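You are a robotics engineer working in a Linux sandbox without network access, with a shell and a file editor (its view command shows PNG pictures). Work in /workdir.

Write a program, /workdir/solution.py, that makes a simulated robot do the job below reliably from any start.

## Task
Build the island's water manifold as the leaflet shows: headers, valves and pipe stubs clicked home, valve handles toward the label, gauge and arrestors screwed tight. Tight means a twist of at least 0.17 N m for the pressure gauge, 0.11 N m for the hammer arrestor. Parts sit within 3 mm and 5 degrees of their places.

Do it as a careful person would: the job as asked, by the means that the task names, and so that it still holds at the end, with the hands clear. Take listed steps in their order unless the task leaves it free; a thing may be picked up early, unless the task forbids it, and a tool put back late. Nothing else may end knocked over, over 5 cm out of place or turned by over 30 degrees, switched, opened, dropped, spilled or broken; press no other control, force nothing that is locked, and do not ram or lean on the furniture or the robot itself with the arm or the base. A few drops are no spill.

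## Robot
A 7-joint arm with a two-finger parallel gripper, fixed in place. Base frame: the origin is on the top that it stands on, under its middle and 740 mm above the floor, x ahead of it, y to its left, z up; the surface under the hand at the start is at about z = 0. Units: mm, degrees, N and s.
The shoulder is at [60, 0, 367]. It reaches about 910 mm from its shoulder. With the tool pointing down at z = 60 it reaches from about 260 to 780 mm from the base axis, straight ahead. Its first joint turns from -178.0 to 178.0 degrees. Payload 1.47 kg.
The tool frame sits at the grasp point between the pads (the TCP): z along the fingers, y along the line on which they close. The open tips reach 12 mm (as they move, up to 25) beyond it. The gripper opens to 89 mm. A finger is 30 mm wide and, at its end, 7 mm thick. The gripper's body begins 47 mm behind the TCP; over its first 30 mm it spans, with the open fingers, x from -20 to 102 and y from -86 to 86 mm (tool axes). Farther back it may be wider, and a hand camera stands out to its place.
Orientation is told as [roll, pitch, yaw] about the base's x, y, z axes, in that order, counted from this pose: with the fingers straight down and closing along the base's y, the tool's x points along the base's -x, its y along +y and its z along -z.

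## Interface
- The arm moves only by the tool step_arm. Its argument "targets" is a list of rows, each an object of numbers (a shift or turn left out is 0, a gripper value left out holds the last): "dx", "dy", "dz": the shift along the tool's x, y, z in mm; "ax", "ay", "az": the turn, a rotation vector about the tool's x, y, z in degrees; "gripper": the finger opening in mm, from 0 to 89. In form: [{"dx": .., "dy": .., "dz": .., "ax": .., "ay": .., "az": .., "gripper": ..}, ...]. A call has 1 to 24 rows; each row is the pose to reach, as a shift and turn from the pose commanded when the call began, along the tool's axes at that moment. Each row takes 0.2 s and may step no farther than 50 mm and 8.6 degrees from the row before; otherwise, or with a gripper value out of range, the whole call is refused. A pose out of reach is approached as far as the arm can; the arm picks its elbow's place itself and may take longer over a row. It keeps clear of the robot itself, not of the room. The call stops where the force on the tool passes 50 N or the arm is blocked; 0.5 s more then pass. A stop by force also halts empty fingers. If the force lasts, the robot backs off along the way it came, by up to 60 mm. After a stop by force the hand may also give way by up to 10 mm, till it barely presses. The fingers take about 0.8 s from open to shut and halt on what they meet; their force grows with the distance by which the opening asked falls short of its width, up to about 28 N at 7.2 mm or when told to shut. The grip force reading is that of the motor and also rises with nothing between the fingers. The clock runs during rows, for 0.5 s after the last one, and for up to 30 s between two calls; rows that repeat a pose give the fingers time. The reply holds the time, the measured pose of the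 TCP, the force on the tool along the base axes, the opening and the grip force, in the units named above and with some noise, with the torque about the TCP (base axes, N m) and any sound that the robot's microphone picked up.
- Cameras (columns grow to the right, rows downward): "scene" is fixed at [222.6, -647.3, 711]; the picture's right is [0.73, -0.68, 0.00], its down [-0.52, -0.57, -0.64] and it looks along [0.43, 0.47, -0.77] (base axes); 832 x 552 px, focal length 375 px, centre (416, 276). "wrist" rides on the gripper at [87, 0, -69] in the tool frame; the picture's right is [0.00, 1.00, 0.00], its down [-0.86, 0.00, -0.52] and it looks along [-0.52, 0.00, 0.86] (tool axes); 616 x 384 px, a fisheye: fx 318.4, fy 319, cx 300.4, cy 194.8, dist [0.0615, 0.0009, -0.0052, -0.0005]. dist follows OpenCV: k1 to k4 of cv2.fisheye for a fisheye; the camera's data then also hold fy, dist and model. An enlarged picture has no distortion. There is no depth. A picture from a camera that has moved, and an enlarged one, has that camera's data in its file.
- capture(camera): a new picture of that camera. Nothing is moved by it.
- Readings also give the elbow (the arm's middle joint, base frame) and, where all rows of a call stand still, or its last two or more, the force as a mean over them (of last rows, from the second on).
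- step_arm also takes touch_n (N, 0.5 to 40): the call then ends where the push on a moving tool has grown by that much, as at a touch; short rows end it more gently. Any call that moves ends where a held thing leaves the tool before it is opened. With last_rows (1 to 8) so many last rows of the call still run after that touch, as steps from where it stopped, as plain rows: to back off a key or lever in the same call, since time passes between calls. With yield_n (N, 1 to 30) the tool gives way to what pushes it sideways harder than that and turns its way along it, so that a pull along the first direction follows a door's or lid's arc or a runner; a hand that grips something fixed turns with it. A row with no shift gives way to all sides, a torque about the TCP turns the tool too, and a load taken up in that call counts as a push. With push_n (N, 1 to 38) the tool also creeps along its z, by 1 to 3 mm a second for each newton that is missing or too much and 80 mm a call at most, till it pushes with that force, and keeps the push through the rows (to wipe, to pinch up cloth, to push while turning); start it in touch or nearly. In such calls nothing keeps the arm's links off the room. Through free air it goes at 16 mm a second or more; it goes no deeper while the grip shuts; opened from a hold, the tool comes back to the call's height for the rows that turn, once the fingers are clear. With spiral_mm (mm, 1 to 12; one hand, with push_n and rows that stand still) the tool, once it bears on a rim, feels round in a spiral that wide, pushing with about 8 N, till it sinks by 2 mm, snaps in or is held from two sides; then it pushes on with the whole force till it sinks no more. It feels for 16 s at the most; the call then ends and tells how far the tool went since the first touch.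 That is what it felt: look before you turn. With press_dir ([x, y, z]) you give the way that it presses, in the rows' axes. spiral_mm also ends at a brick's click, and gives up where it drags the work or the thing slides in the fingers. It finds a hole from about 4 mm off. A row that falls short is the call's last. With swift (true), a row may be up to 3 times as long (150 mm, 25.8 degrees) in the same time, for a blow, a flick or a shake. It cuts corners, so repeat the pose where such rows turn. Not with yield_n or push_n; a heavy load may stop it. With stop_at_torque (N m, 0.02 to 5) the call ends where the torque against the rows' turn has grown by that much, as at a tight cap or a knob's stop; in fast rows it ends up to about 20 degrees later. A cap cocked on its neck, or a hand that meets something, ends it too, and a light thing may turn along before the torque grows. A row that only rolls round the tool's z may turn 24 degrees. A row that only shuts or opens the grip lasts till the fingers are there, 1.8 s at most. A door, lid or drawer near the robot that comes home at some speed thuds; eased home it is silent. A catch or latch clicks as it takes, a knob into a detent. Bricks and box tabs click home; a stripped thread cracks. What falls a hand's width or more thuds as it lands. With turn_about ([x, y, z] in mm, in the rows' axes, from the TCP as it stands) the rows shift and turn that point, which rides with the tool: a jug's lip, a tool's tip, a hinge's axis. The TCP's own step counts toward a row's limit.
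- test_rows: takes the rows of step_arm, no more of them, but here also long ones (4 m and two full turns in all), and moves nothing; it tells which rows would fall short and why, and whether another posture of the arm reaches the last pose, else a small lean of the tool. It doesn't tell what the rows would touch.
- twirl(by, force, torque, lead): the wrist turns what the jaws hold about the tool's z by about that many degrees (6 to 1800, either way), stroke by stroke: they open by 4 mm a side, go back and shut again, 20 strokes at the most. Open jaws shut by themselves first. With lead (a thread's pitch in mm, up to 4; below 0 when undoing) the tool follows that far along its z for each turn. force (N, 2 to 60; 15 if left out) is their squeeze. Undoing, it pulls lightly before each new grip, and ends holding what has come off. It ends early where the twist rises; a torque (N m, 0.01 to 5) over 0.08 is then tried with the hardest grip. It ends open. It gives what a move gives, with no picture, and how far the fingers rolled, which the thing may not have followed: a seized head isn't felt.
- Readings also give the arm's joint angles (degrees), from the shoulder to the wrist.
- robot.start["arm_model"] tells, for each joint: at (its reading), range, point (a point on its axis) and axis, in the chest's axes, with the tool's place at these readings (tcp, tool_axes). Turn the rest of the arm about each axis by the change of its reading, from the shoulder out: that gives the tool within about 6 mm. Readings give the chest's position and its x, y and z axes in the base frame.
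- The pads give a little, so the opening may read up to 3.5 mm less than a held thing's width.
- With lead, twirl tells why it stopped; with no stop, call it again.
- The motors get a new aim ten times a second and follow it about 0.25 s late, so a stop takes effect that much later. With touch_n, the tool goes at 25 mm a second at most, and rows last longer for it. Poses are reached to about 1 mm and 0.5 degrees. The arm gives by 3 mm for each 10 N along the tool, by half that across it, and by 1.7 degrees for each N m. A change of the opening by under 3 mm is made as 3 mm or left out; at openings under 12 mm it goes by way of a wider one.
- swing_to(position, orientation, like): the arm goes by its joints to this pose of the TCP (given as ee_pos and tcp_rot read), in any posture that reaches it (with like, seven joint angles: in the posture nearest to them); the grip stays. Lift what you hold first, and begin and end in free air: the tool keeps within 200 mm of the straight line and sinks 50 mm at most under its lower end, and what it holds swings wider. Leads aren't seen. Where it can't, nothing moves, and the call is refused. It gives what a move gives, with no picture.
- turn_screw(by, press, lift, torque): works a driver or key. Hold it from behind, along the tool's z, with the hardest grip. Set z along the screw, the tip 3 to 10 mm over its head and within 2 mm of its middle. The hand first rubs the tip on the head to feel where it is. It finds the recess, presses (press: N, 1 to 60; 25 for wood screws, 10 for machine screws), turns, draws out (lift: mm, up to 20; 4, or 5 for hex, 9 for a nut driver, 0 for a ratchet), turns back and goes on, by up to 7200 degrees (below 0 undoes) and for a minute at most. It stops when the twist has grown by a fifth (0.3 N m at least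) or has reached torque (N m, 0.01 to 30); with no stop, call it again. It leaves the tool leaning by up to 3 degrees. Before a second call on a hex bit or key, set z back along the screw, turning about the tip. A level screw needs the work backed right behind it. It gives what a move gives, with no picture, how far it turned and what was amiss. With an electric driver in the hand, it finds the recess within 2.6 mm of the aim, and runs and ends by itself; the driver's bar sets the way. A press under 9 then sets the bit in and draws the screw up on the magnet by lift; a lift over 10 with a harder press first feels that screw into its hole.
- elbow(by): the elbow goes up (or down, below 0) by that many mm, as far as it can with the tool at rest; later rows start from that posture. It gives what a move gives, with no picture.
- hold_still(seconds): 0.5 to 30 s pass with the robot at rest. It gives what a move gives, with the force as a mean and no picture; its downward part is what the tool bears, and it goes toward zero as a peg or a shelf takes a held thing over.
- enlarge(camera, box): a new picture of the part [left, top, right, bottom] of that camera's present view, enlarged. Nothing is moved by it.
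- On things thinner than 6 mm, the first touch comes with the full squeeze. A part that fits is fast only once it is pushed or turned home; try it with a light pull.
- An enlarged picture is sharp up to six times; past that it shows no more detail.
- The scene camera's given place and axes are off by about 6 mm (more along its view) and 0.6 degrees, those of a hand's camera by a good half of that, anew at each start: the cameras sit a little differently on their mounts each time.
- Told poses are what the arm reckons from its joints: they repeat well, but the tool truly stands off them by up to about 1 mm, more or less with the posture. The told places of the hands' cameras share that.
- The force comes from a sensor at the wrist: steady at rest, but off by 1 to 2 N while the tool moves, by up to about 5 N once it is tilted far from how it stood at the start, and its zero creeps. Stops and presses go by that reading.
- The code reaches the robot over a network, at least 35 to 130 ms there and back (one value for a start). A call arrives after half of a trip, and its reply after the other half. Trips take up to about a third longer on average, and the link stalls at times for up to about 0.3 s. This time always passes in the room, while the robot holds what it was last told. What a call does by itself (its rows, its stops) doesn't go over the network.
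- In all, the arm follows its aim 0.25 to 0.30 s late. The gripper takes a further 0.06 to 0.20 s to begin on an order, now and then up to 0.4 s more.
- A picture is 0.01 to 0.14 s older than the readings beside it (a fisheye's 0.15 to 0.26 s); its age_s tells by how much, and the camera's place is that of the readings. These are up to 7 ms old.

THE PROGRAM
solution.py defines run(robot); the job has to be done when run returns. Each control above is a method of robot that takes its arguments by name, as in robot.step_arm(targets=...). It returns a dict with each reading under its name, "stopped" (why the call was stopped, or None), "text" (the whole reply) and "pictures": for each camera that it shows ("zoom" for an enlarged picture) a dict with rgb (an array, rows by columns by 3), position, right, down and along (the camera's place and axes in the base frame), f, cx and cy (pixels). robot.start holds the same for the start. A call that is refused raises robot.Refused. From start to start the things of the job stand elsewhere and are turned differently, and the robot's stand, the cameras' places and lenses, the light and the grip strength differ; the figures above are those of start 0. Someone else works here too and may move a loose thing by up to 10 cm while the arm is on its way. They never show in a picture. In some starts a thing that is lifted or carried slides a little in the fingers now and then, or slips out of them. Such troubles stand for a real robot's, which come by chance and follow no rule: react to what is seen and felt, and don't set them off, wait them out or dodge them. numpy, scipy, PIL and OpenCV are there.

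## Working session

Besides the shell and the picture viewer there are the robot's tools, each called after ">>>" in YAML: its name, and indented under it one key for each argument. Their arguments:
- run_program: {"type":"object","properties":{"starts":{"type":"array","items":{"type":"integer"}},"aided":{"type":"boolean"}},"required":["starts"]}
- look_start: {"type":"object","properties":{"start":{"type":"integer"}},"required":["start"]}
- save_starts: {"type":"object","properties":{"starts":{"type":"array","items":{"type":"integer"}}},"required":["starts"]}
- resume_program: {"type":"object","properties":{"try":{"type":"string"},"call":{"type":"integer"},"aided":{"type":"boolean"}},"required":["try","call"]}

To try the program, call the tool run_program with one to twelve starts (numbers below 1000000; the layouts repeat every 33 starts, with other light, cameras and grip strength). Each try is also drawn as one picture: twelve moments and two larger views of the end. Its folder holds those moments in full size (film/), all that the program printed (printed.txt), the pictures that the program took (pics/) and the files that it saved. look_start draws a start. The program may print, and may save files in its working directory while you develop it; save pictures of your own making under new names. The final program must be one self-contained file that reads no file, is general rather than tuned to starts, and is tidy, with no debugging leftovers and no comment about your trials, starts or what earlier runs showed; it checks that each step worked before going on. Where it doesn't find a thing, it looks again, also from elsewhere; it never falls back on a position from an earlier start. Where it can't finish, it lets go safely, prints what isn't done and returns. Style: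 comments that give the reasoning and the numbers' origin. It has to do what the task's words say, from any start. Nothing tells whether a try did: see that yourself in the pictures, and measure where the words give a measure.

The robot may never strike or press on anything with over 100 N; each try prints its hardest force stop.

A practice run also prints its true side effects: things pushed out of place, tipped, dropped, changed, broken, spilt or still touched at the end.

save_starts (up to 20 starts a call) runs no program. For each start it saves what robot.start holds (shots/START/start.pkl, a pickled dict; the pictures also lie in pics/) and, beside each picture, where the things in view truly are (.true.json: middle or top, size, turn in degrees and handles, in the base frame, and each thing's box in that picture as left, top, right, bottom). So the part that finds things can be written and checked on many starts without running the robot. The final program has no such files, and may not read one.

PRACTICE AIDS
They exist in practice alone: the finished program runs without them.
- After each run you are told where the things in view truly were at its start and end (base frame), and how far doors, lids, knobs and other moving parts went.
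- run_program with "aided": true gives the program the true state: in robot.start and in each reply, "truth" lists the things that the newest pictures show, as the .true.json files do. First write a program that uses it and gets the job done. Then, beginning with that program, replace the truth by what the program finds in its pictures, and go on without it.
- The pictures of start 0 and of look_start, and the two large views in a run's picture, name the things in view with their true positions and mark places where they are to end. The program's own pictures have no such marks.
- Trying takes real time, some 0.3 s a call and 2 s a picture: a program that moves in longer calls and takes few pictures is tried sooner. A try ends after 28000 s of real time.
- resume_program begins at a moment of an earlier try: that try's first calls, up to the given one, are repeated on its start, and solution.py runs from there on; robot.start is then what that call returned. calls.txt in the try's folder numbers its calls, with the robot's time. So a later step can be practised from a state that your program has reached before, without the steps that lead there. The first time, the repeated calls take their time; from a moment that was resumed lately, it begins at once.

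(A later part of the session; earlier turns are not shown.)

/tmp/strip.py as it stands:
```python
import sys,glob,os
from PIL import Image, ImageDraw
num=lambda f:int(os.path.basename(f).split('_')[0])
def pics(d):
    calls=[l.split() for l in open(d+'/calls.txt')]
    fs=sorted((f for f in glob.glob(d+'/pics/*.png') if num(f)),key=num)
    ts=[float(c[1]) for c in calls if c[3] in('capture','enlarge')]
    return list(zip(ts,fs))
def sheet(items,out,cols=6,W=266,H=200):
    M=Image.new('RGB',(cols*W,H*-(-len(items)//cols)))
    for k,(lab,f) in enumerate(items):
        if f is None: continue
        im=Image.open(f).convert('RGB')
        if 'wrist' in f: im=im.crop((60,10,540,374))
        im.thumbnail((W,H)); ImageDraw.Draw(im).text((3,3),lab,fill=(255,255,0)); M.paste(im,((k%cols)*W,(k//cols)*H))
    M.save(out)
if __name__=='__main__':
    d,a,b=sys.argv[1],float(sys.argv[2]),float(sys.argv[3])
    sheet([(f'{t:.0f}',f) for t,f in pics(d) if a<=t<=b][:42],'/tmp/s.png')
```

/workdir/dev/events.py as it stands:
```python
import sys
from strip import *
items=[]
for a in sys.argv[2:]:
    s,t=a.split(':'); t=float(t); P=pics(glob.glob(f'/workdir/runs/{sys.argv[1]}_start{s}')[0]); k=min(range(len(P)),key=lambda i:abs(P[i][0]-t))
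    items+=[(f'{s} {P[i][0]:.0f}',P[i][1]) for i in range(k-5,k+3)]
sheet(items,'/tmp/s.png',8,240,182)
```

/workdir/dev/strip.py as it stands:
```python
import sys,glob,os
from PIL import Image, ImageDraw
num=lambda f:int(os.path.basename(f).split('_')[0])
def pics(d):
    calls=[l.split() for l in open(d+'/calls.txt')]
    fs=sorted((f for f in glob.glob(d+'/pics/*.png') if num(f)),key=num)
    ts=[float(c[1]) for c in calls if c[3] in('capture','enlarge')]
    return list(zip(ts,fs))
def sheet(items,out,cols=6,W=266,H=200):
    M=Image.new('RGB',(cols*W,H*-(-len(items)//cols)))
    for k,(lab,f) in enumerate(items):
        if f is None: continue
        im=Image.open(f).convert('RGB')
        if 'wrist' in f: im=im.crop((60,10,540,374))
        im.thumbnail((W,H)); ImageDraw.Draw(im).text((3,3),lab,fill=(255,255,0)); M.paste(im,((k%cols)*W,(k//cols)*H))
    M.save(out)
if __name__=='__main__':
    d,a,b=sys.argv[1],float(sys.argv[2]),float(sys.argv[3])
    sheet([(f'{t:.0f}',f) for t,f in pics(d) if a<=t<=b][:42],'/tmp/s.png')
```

View /tmp/m.png

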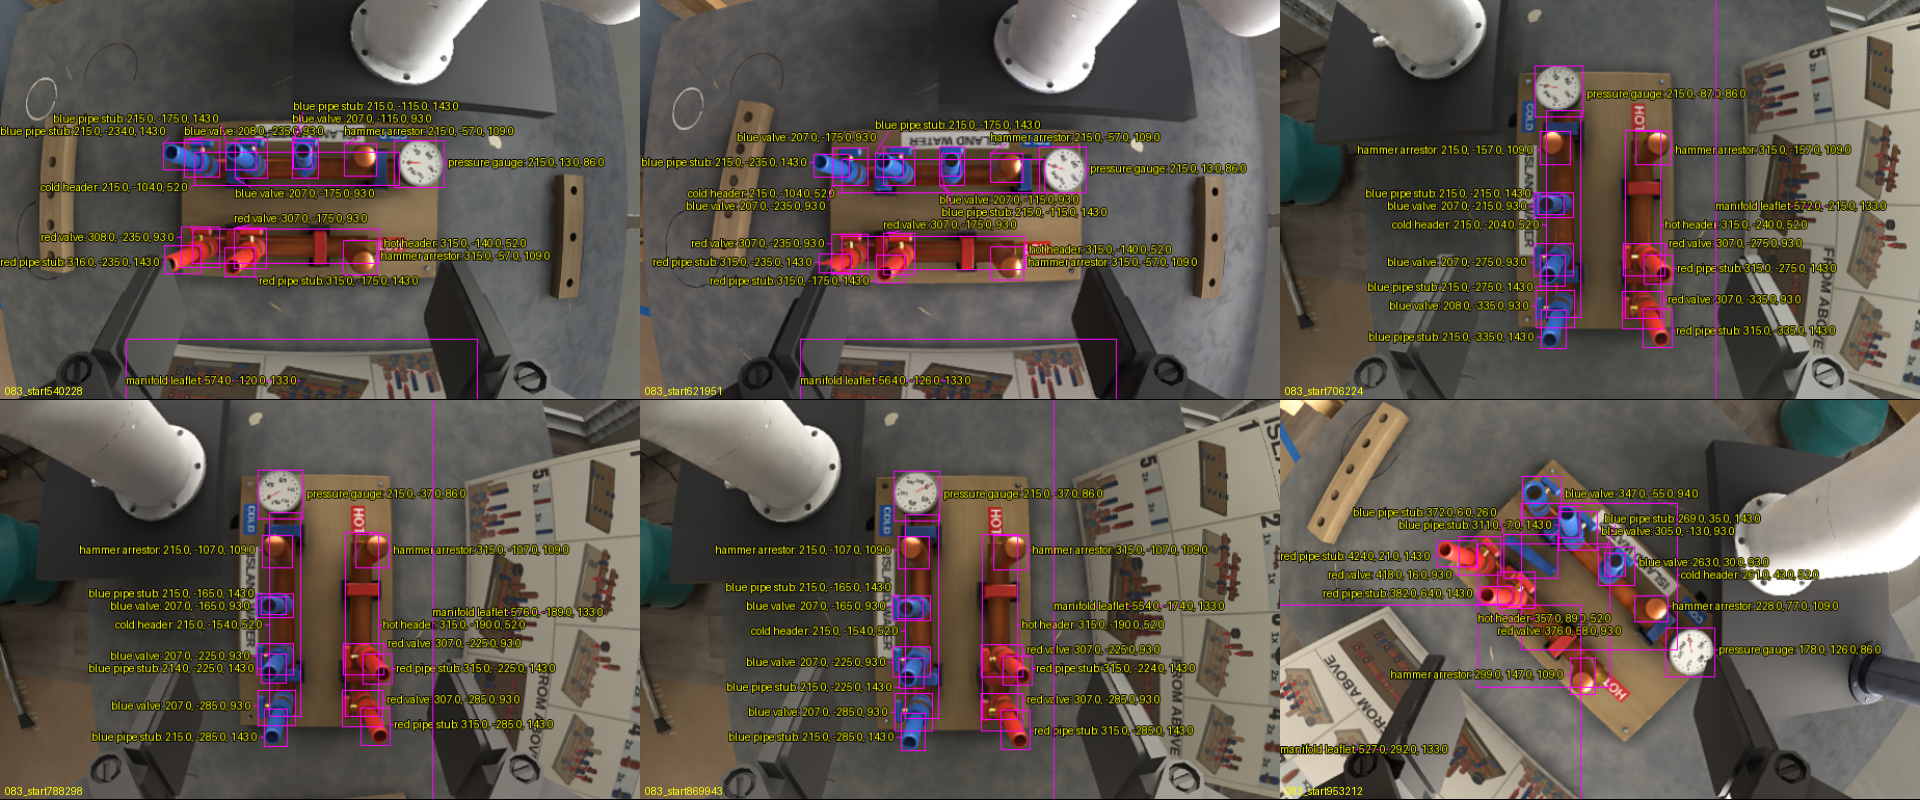

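View /workdir/runs/083_start953212/film.png

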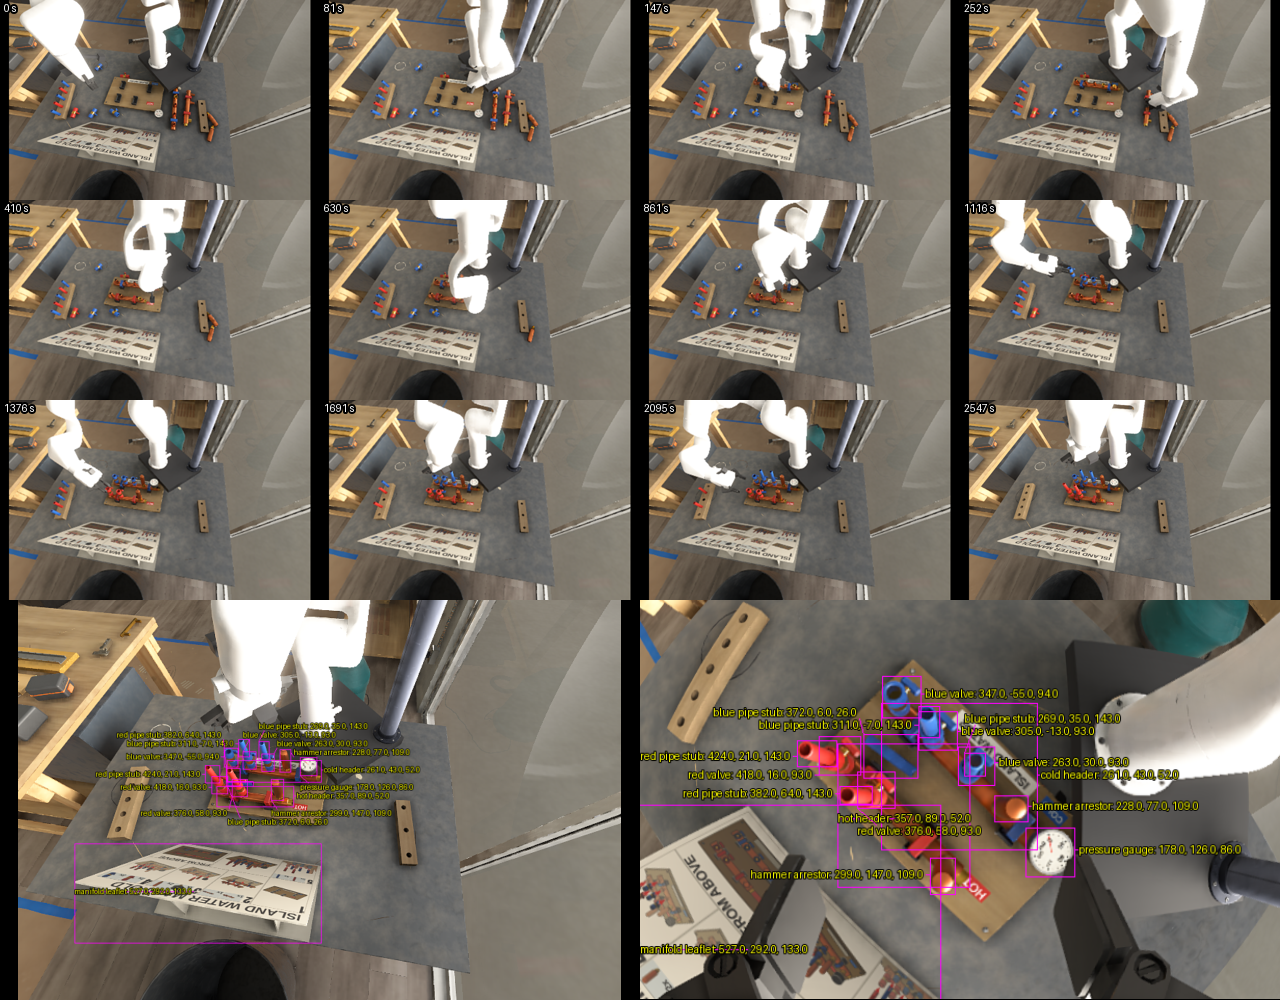

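```bash
cd /workdir && dev/py dev/events.py 083 953212:578 953212:1322 953212:1660 953212:1702 953212:1770 && cp /tmp/s.png /tmp/s1.png; dev/py dev/events.py 083 540228:945 621951:806 706224:902 869943:166 869943:566 869943:1389 869943:1808 && cp /tmp/s.png /tmp/s2.png; dev/py dev/events.py 082 121721:561 207081:931 207081:997 207081:1172 36303:829 373473:1358 && cp /tmp/s.png /tmp/s3.png; sed -n 1060,1125p runs/083_start953212/calls.txt
```

```text
1060 1702.2 s capture
1061 1705.3 s swing_to
1062 1707.0 s swing_to
1063 1708.8 s swing_to
1064 1710.5 s swing_to
1065 1712.1 s swing_to
1066 1714.0 s swing_to
1067 1715.8 s swing_to
1068 1716.9 s hold_still
1069 1717.0 s capture
1070 1718.2 s hold_still
1071 1718.3 s capture
1072 1730.8 s step_arm
1073 1732.3 s swing_to
1074 1733.3 s swing_to
1075 1734.3 s hold_still
1076 1734.4 s enlarge
1077 1735.5 s step_arm
1078 1737.8 s step_arm
1079 1741.0 s step_arm
1080 1742.2 s step_arm
1081 1743.5 s step_arm
1082 1746.9 s step_arm
1083 1748.8 s swing_to
1084 1750.2 s swing_to
1085 1751.7 s swing_to
1086 1752.8 s swing_to
1087 1754.2 s step_arm
1088 1755.3 s hold_still
1089 1755.4 s enlarge
1090 1757.3 s swing_to
1091 1758.4 s hold_still
1092 1758.4 s enlarge
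1093 1760.1 s swing_to
1094 1761.6 s swing_to
1095 1762.6 s hold_still
1096 1762.7 s enlarge
1097 1768.1 s swing_to
1098 1769.5 s swing_to
1099 1770.5 s hold_still
1100 1770.6 s capture
1101 1773.1 s swing_to
1102 1774.6 s swing_to
1103 1775.7 s hold_still
1104 1775.8 s capture
1105 1777.1 s hold_still
1106 1777.3 s capture
1107 1791.3 s step_arm
1108 1792.7 s swing_to
1109 1793.8 s hold_still
1110 1793.9 s capture
1111 1795.2 s hold_still
1112 1795.3 s capture
1113 1809.7 s step_arm
1114 1811.2 s swing_to
1115 1812.3 s hold_still
1116 1812.3 s capture
1117 1813.4 s swing_to
1118 1814.5 s hold_still
1119 1814.5 s capture
1120 1828.6 s step_arm
1121 1829.9 s swing_to
1122 1831.0 s hold_still
1123 1831.1 s capture
1124 1832.3 s hold_still
1125 1832.4 s capture
```

View /tmp/s1.png

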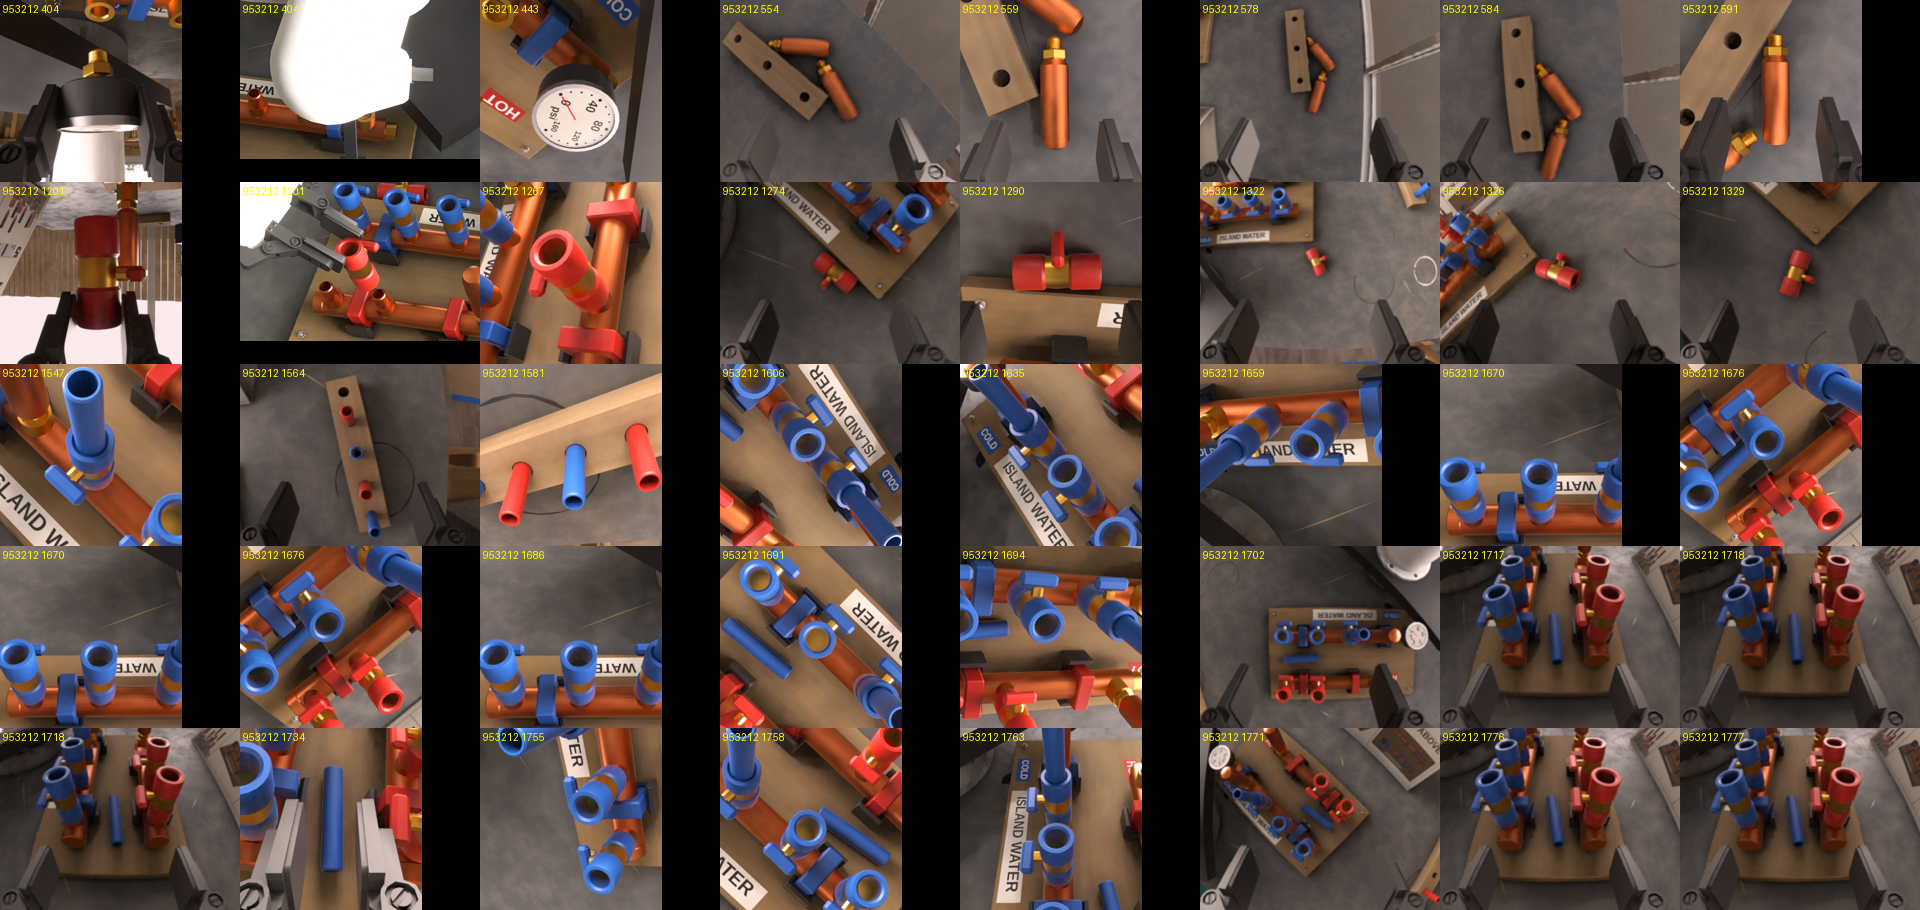

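View /tmp/s2.png

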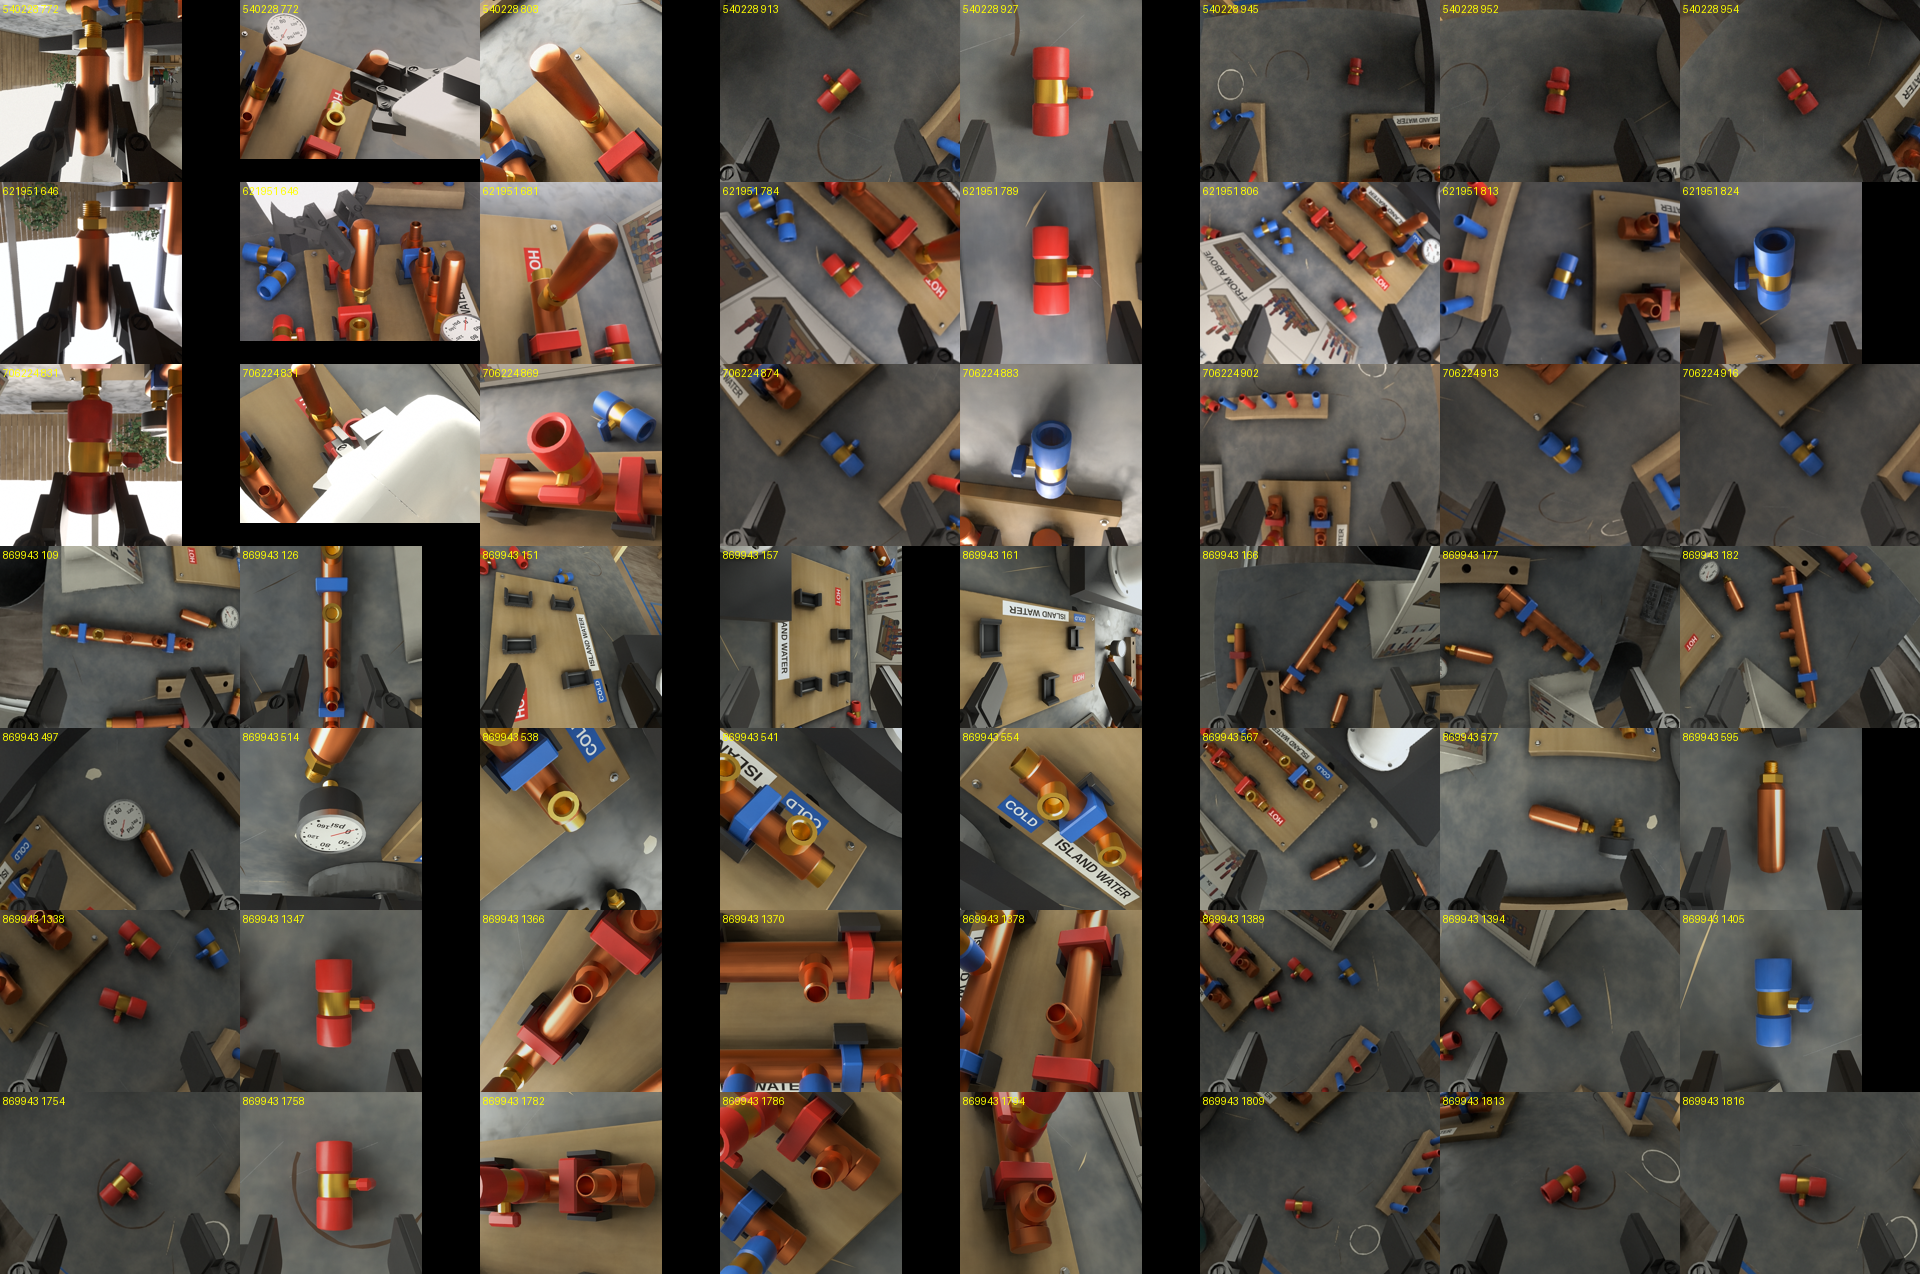

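View /tmp/s3.png

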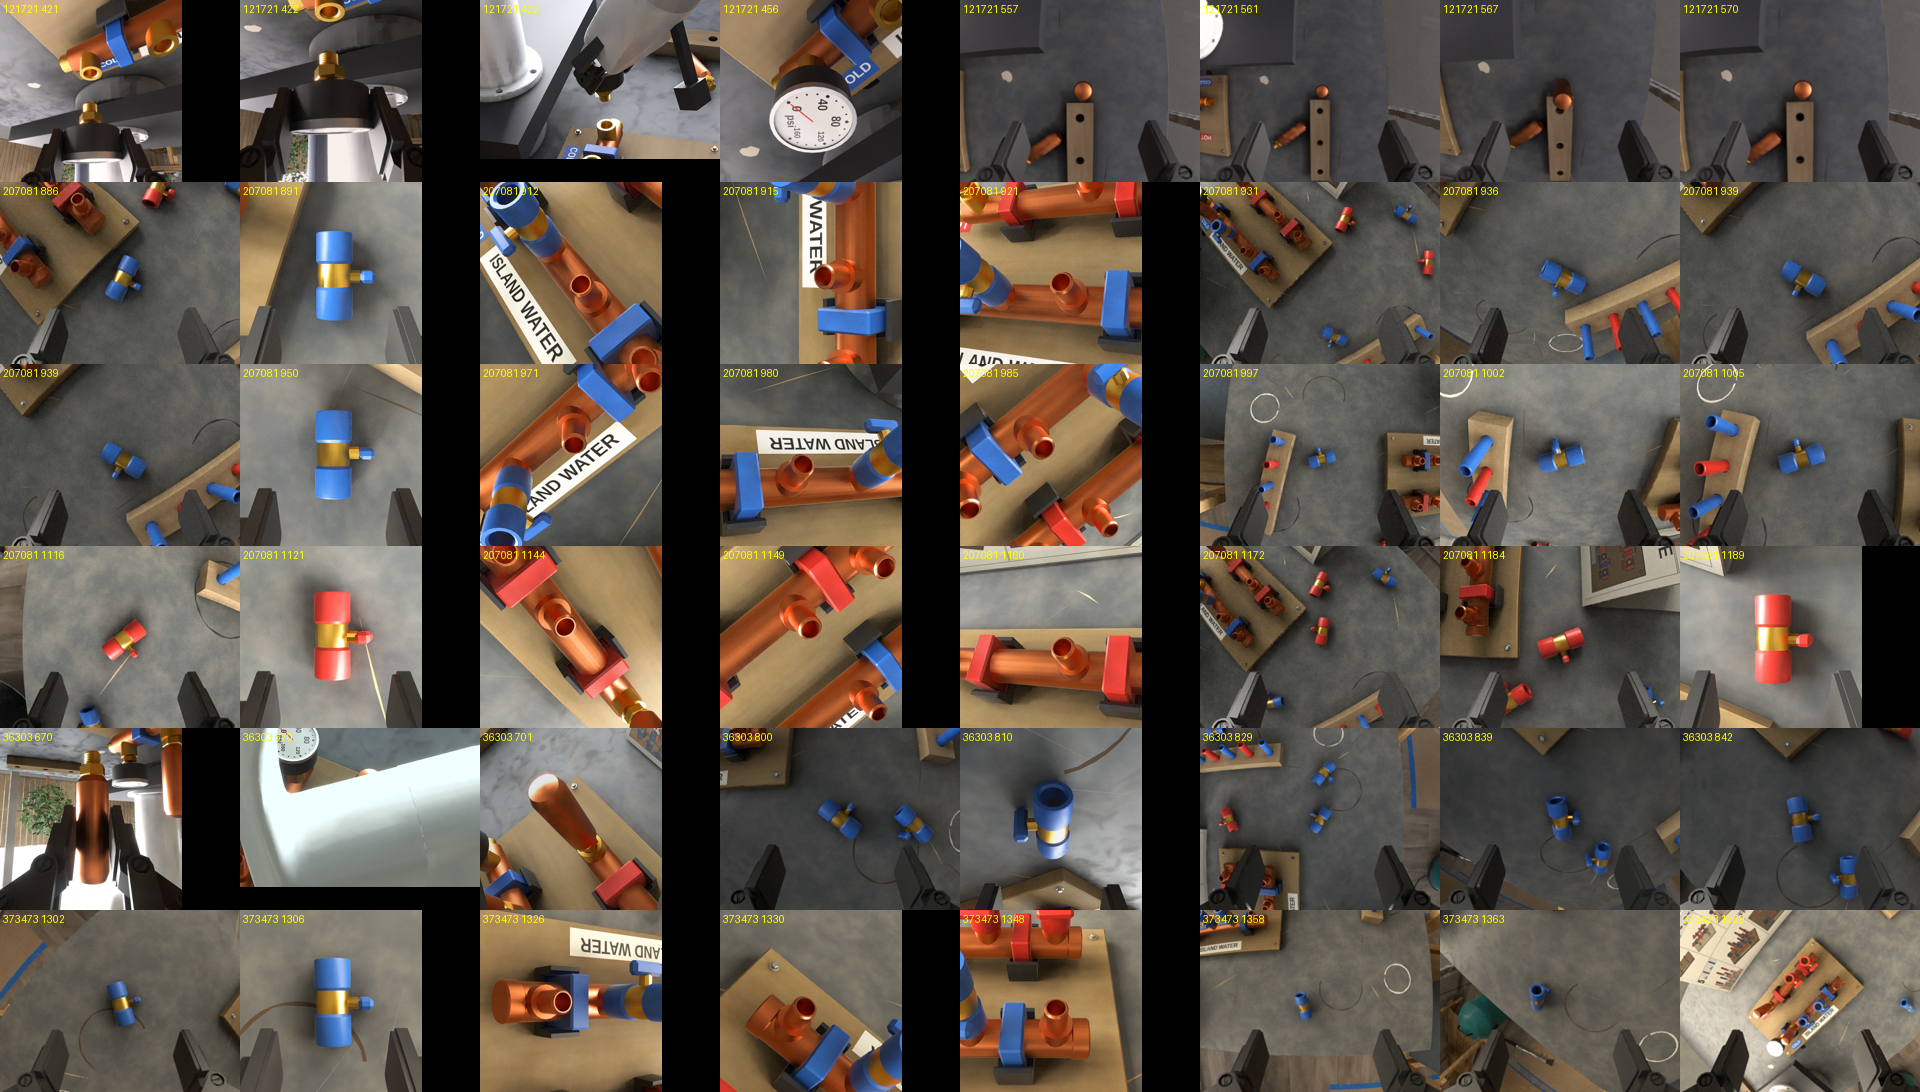

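```bash
cd /workdir && ls src dev runs/083_start953212; wc -l src/*; grep -n "^def \|^class \|^    def " solution.py | head -300
```

```text
dev:
RESUME_last.txt
base0.py
build.py
cal0.py
channel.py
core0.py
det.py
edit.py
ev.py
events.py
exp.sh
extreme.py
final_v1.py
final_v2.py
final_v3.py
final_v4.py
final_v5.py
final_v6.py
fix0.npy
fix0b.npy
hold.py
holds.py
ins.py
kin0.py
lg
lib.py
lint.py
mont.py
near.py
plan0.py
planning_low_carry.py
planning_with_pushing.py
py
replay.py
replay2.py
replay3.py
replay4.py
replay5.py
replay6.py
replay7.py
resume_channel.txt
resume_cocked.txt
resume_collar.txt
resume_drops.txt
resume_gauge.txt
resume_header154.txt
resume_headerdrops.txt
resume_last.txt
resume_leaning.txt
resume_pile.txt
rig.py
sb
show.py
slips.py
src_v3
src_v3c
src_v4
src_v5
src_v6
strip.py
vis0.py

runs/083_start953212:
calls.txt
film
film.png
pics
printed.txt
solution.py

src:
00_about.py
05_debug.py
10_geometry.py
20_models.py
30_vision.py
35_search.py
40_kinematics.py
45_grasps.py
50_planning.py
60_arm.py
70_bench.py
80_job.py
    12 src/00_about.py
    42 src/05_debug.py
   141 src/10_geometry.py
   182 src/20_models.py
   296 src/30_vision.py
   503 src/35_search.py
   115 src/40_kinematics.py
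   106 src/45_grasps.py
   392 src/50_planning.py
   217 src/60_arm.py
   388 src/70_bench.py
   522 src/80_job.py
  2916 total
31:def unit(v):
36:def heading(degrees):
41:def azimuth(v):
45:def angle_between(a, b):
49:def pose(position=(0, 0, 0), rotation=np.eye(3)):
55:def turn(axis, degrees, about=(0, 0, 0)):
61:def frame(position, z, x):
68:def inverse(T):
72:def carry(T, points):
76:def shifted(T, by):
80:def rotation_vector(T):
84:def blend(A, B, share):
91:def ramp(value, zero, one):
96:class Solid:
99:    def __init__(self, colour, corners):
106:    def outside(self, points):
110:    def surface(self, spacing):
121:    def distance(self, origins, directions):
135:def lathe(colour, profile, origin=(0, 0, 0), axis=Z, sides=24):
142:def box(colour, xs, ys, zs):
146:def first_hit(bodies, origins, directions):
175:def over_board(board, point):
179:def board_shape():
194:def header_shape(colour):
210:def valve_shape(colour):
219:def stub_shape(colour):
224:def arrestor_shape():
231:def gauge_shape():
241:def leaflet_shape():
249:class Kind:
255:    def __init__(self, name, colour, count, solids, tips, rare_tips=(), foot=0):
270:    def __str__(self):
273:    def resting(self, tip, foot=0):
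277:    def points(self):
306:def fingertip(width):
312:def finger_shapes(width):
346:def colour_share(colour, rgb):
367:def edge_share(colour, inside, outside):
383:class View:
386:    def __init__(self, picture, carrier, mount, grey, hiders):
399:    def correct(self, mount):
404:    def eye(self):
407:    def bent(self, angle):
411:    def pixels(self, points):
419:    def rays(self, pixels):
429:    def on_level(self, pixels, height):
433:    def shows(self, pixels, margin=3):
436:    def covered(self, bodies):
444:    def maps(self):
457:    def unexplained(self):
463:    def strike_out(self, things):
472:    def colours(self, pixels):
478:class Outline:
485:    def __init__(self, view, solids, T, others=(), lenient=False):
523:    def search(self, reach):
553:    def misfit(self, T):
558:    def matched(self, T):
562:    def trust(self, T, tolerance):
567:def refine(outlines, place, doubts, tolerance, start):
569:    def misfits(numbers):
586:def support(outlines, T, least=16):
592:def converge(views, solids, place, doubts, reach, others, lenient=False, start=0):
602:def fit(views, solids, T, freedoms, reach, others=(), lenient=False):
607:    def place(numbers):
617:def calibrate(views, T, others, seat_doubts, board_doubts, shift=(0, 0, 0)):
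622:    def mount(numbers):
625:    def place(numbers):
647:def probes(kind, rest, lean):
681:def probe_pixels(view, kind, T):
690:def contrasts(maps, materials, pixels):
697:def likeness(views, kind, T):
713:def sweep(view, kind, rest, level, free):
748:def sweep_leaflet(views, board):
767:def resting_freedoms(kind, T, slack=1.0):
776:def propped_fits(views, kind, T, level, others):
781:    def propped(T, tolerance):
800:def stray_patches(views, colour, known):
825:def collar_fits(views, kind, known):
842:class Thing:
845:    def __init__(self, kind, T, built=False, fallen=False):
852:    def body(self):
856:    def place(self):
860:    def points(self):
864:    def raised(self):
868:    def gap(self, points):
874:def neighbours(things, kind, T):
881:def overlap(one, other):
887:def alike(kind, A, B):
895:def best_views(views, kind, T, count):
896:    def worth(view):
901:def possible(kind, T, known):
903:    def within(other_kind, half_sizes):
912:def brass_on_dial(views, T):
920:def locate(views, kind, known, wanted, least=LIKELY, phantoms=()):
929:    def swept(rests):
939:    def enter(T, met):
948:    def check(rests):
961:    def best(least):
985:def in_view(view, thing, others):
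993:def at_rest(kind, T, level):
995:    def unlike(rest):
1005:def rim_length(views, solids, T, others, lenient=False):
1010:def seek_handle(views, kind, T, freedoms, others):
1021:def refit(views, thing, others, level):
1047:def refit_built(views, kind, T, others):
1069:def refit_cocked(views, kind, T, others):
1085:def refit_held(views, kind, T, width, others):
1095:    def attempt(start, slack):
1121:def bench_grey(pictures):
1146:def about(axis, radians):
1157:def forward(joints):
1171:def postures(T, rolls=np.arange(-168.0, 169, 2)):
1207:def nearest_posture(T, joints, tolerance=0.3):
1223:def allowed(joints):
1232:def room(joints):
1237:def strain(joints):
1253:class Grasp:
1256:    def __init__(self, T, width, cost):
1276:def slanted(slant, height, depth, width, flip):
1282:def round_grasps(kind, T):
1293:    def add(end, side, hold, width, cost, spare):
1316:def header_grasps(kind):
1320:    def add(middle, roll, pitch, depth, flip, width, cost):
1341:def grasps(thing):
1372:def hand_points(width, coarse=False):
1380:def own_tree(kind):
1384:def leaves_room(thing, stance):
1394:class Stance:
1397:    def __init__(self, tool, opening, way, joints, cost):
1401:    def above(self):
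1405:class Space:
1408:    def __init__(self, things, floor=0):
1414:    def gaps(self, points, limit):
1421:    def arm_gaps(self, joints, held):
1434:    def efforts(self, joints, width):
1439:    def way_in(self, options, efforts, above, width):
1449:    def hand_cost(self, T, width, way):
1465:    def stance(self, T, width):
1481:    def put(self, grasp, goals, joints=None):
1496:    def transfer(self, thing, goals, first=False):
1511:    def pressing(self, point, opening, tilts, mishaps):
1523:    def rolling(self, thing):
1548:    def stroke(self, T, width):
1566:    def swivel(self, thing, angle, closing=None):
1585:    def free_spots(self, near):
1600:    def perches(self, kind, spot):
1605:    def layover(self, thing, goals):
1633:    def way_out(self, thing, tool, width):
1656:    def route(self, start, end, width, load):
1722:    def lookouts(self, point, distance, joints, bearing=None, roll=None):
1752:class Setback(Exception):
1756:class NoWay(Setback):
1760:class Camera:
1763:    def __init__(self, robot, name, carrier):
1768:    def view(self, picture, carrier, hiders):
1771:    def look(self, carrier, hiders, point=None, radius=None):
1783:class Arm:
1786:    def __init__(self, robot):
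1793:    def read(self, reply):
1802:    def call(self, control, aim, **arguments):
1808:    def miss(self, T):
1814:    def empty(self):
1818:    def rest(self):
1821:    def grip(self, width):
1824:    def step(self, ways, **options):
1830:    def move(self, T, step=30, **options):
1839:    def shift(self, by, step=30, **options):
1842:    def settle(self, T):
1851:    def roll(self, angle, step, sink=0.0, **options):
1857:    def load(self, change, bend):
1866:    def bear_down(self, unloaded, limit, lowest):
1887:    def rock(self, radius):
1892:    def caught(self):
1906:    def ease_off(self, unloaded):
1911:    def raise_elbow(self):
1916:    def hop(self, joints, halvings=3):
1933:    def follow(self, route, holding):
1945:    def look(self, point=None, radius=None):
1951:    def look_from_afar(self, point, radius):
1969:class Bench:
1972:    def __init__(self, robot):
1981:    def board(self):
1984:    def others(self, thing):
1987:    def space(self, without=None):
1992:    def missing(self, kind):
1995:    def travel(self, joints, opening=89):
2007:    def go_and_look(self, point, distance, radius=None, **wishes):
2021:    def survey(self, height):
2055:    def views_of_bench(self, places, height=520):
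2064:    def balanced(camera, views):
2069:    def adjust_wrist_camera(self, views):
2079:    def adjust_scene_camera(self, views):
2089:    def add_missing(self, views, least=LIKELY):
2095:    def level(self, thing):
2099:    def confirm(self, views, thing):
2115:    def forget(self, thing):
2120:    def review(self, views, things):
2126:    def restock(self, kinds):
2148:    def inspect(self, thing):
2163:    def pick(self, thing, grasp, stance, overview):
2217:    def still_held(self):
2221:    def sight(self, base, point):
2233:    def check_hold(self, drift, at_seat):
2252:    def bring(self, goals, height, base):
2276:    def let_go(self, stance):
2284:    def set_down(self, goals):
2295:    def give_up_held(self):
2301:    def recover(self):
2346:class Seat:
2349:    def __init__(self, kind, base, offset):
2355:    def bearer(self):
2359:    def pose(self):
2363:    def goals(self):
2371:def leaflet_steps(board):
2381:    def on(colour, kind, x, height):
2384:    def in_port(colour, kind, x):
2395:class Job(Bench):
2400:    def loose(self, kind):
2403:    def easiest(self, seats):
2420:    def fetch(self, seat, thing):
2439:    def make_room(self, thing):
2461:    def roll_out(self, thing, stance, stroke, shift):
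2476:    def move_aside(self, thing):
2485:    def feel_in(self, kind, T, unloaded):
2507:    def insert(self, seat):
2541:    def press(self, thing):
2569:    def tighten(self, thing):
2623:    def measure(self, thing):
2642:    def swivel(self, thing, wanted, closing=None):
2664:    def aim_handle(self, seat, seen):
2680:    def set_upright(self, seat, seen):
2693:    def make_fast(self, seat):
2730:    def reclaim(self, seat):
2746:    def advance(self, seats):
2773:    def build(self, steps):
2784:    def stand_back(self):
2791:def run(robot):
c8f32400168fca912cd8f33a2e603482  solution.py
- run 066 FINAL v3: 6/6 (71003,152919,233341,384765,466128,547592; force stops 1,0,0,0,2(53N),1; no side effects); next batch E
```

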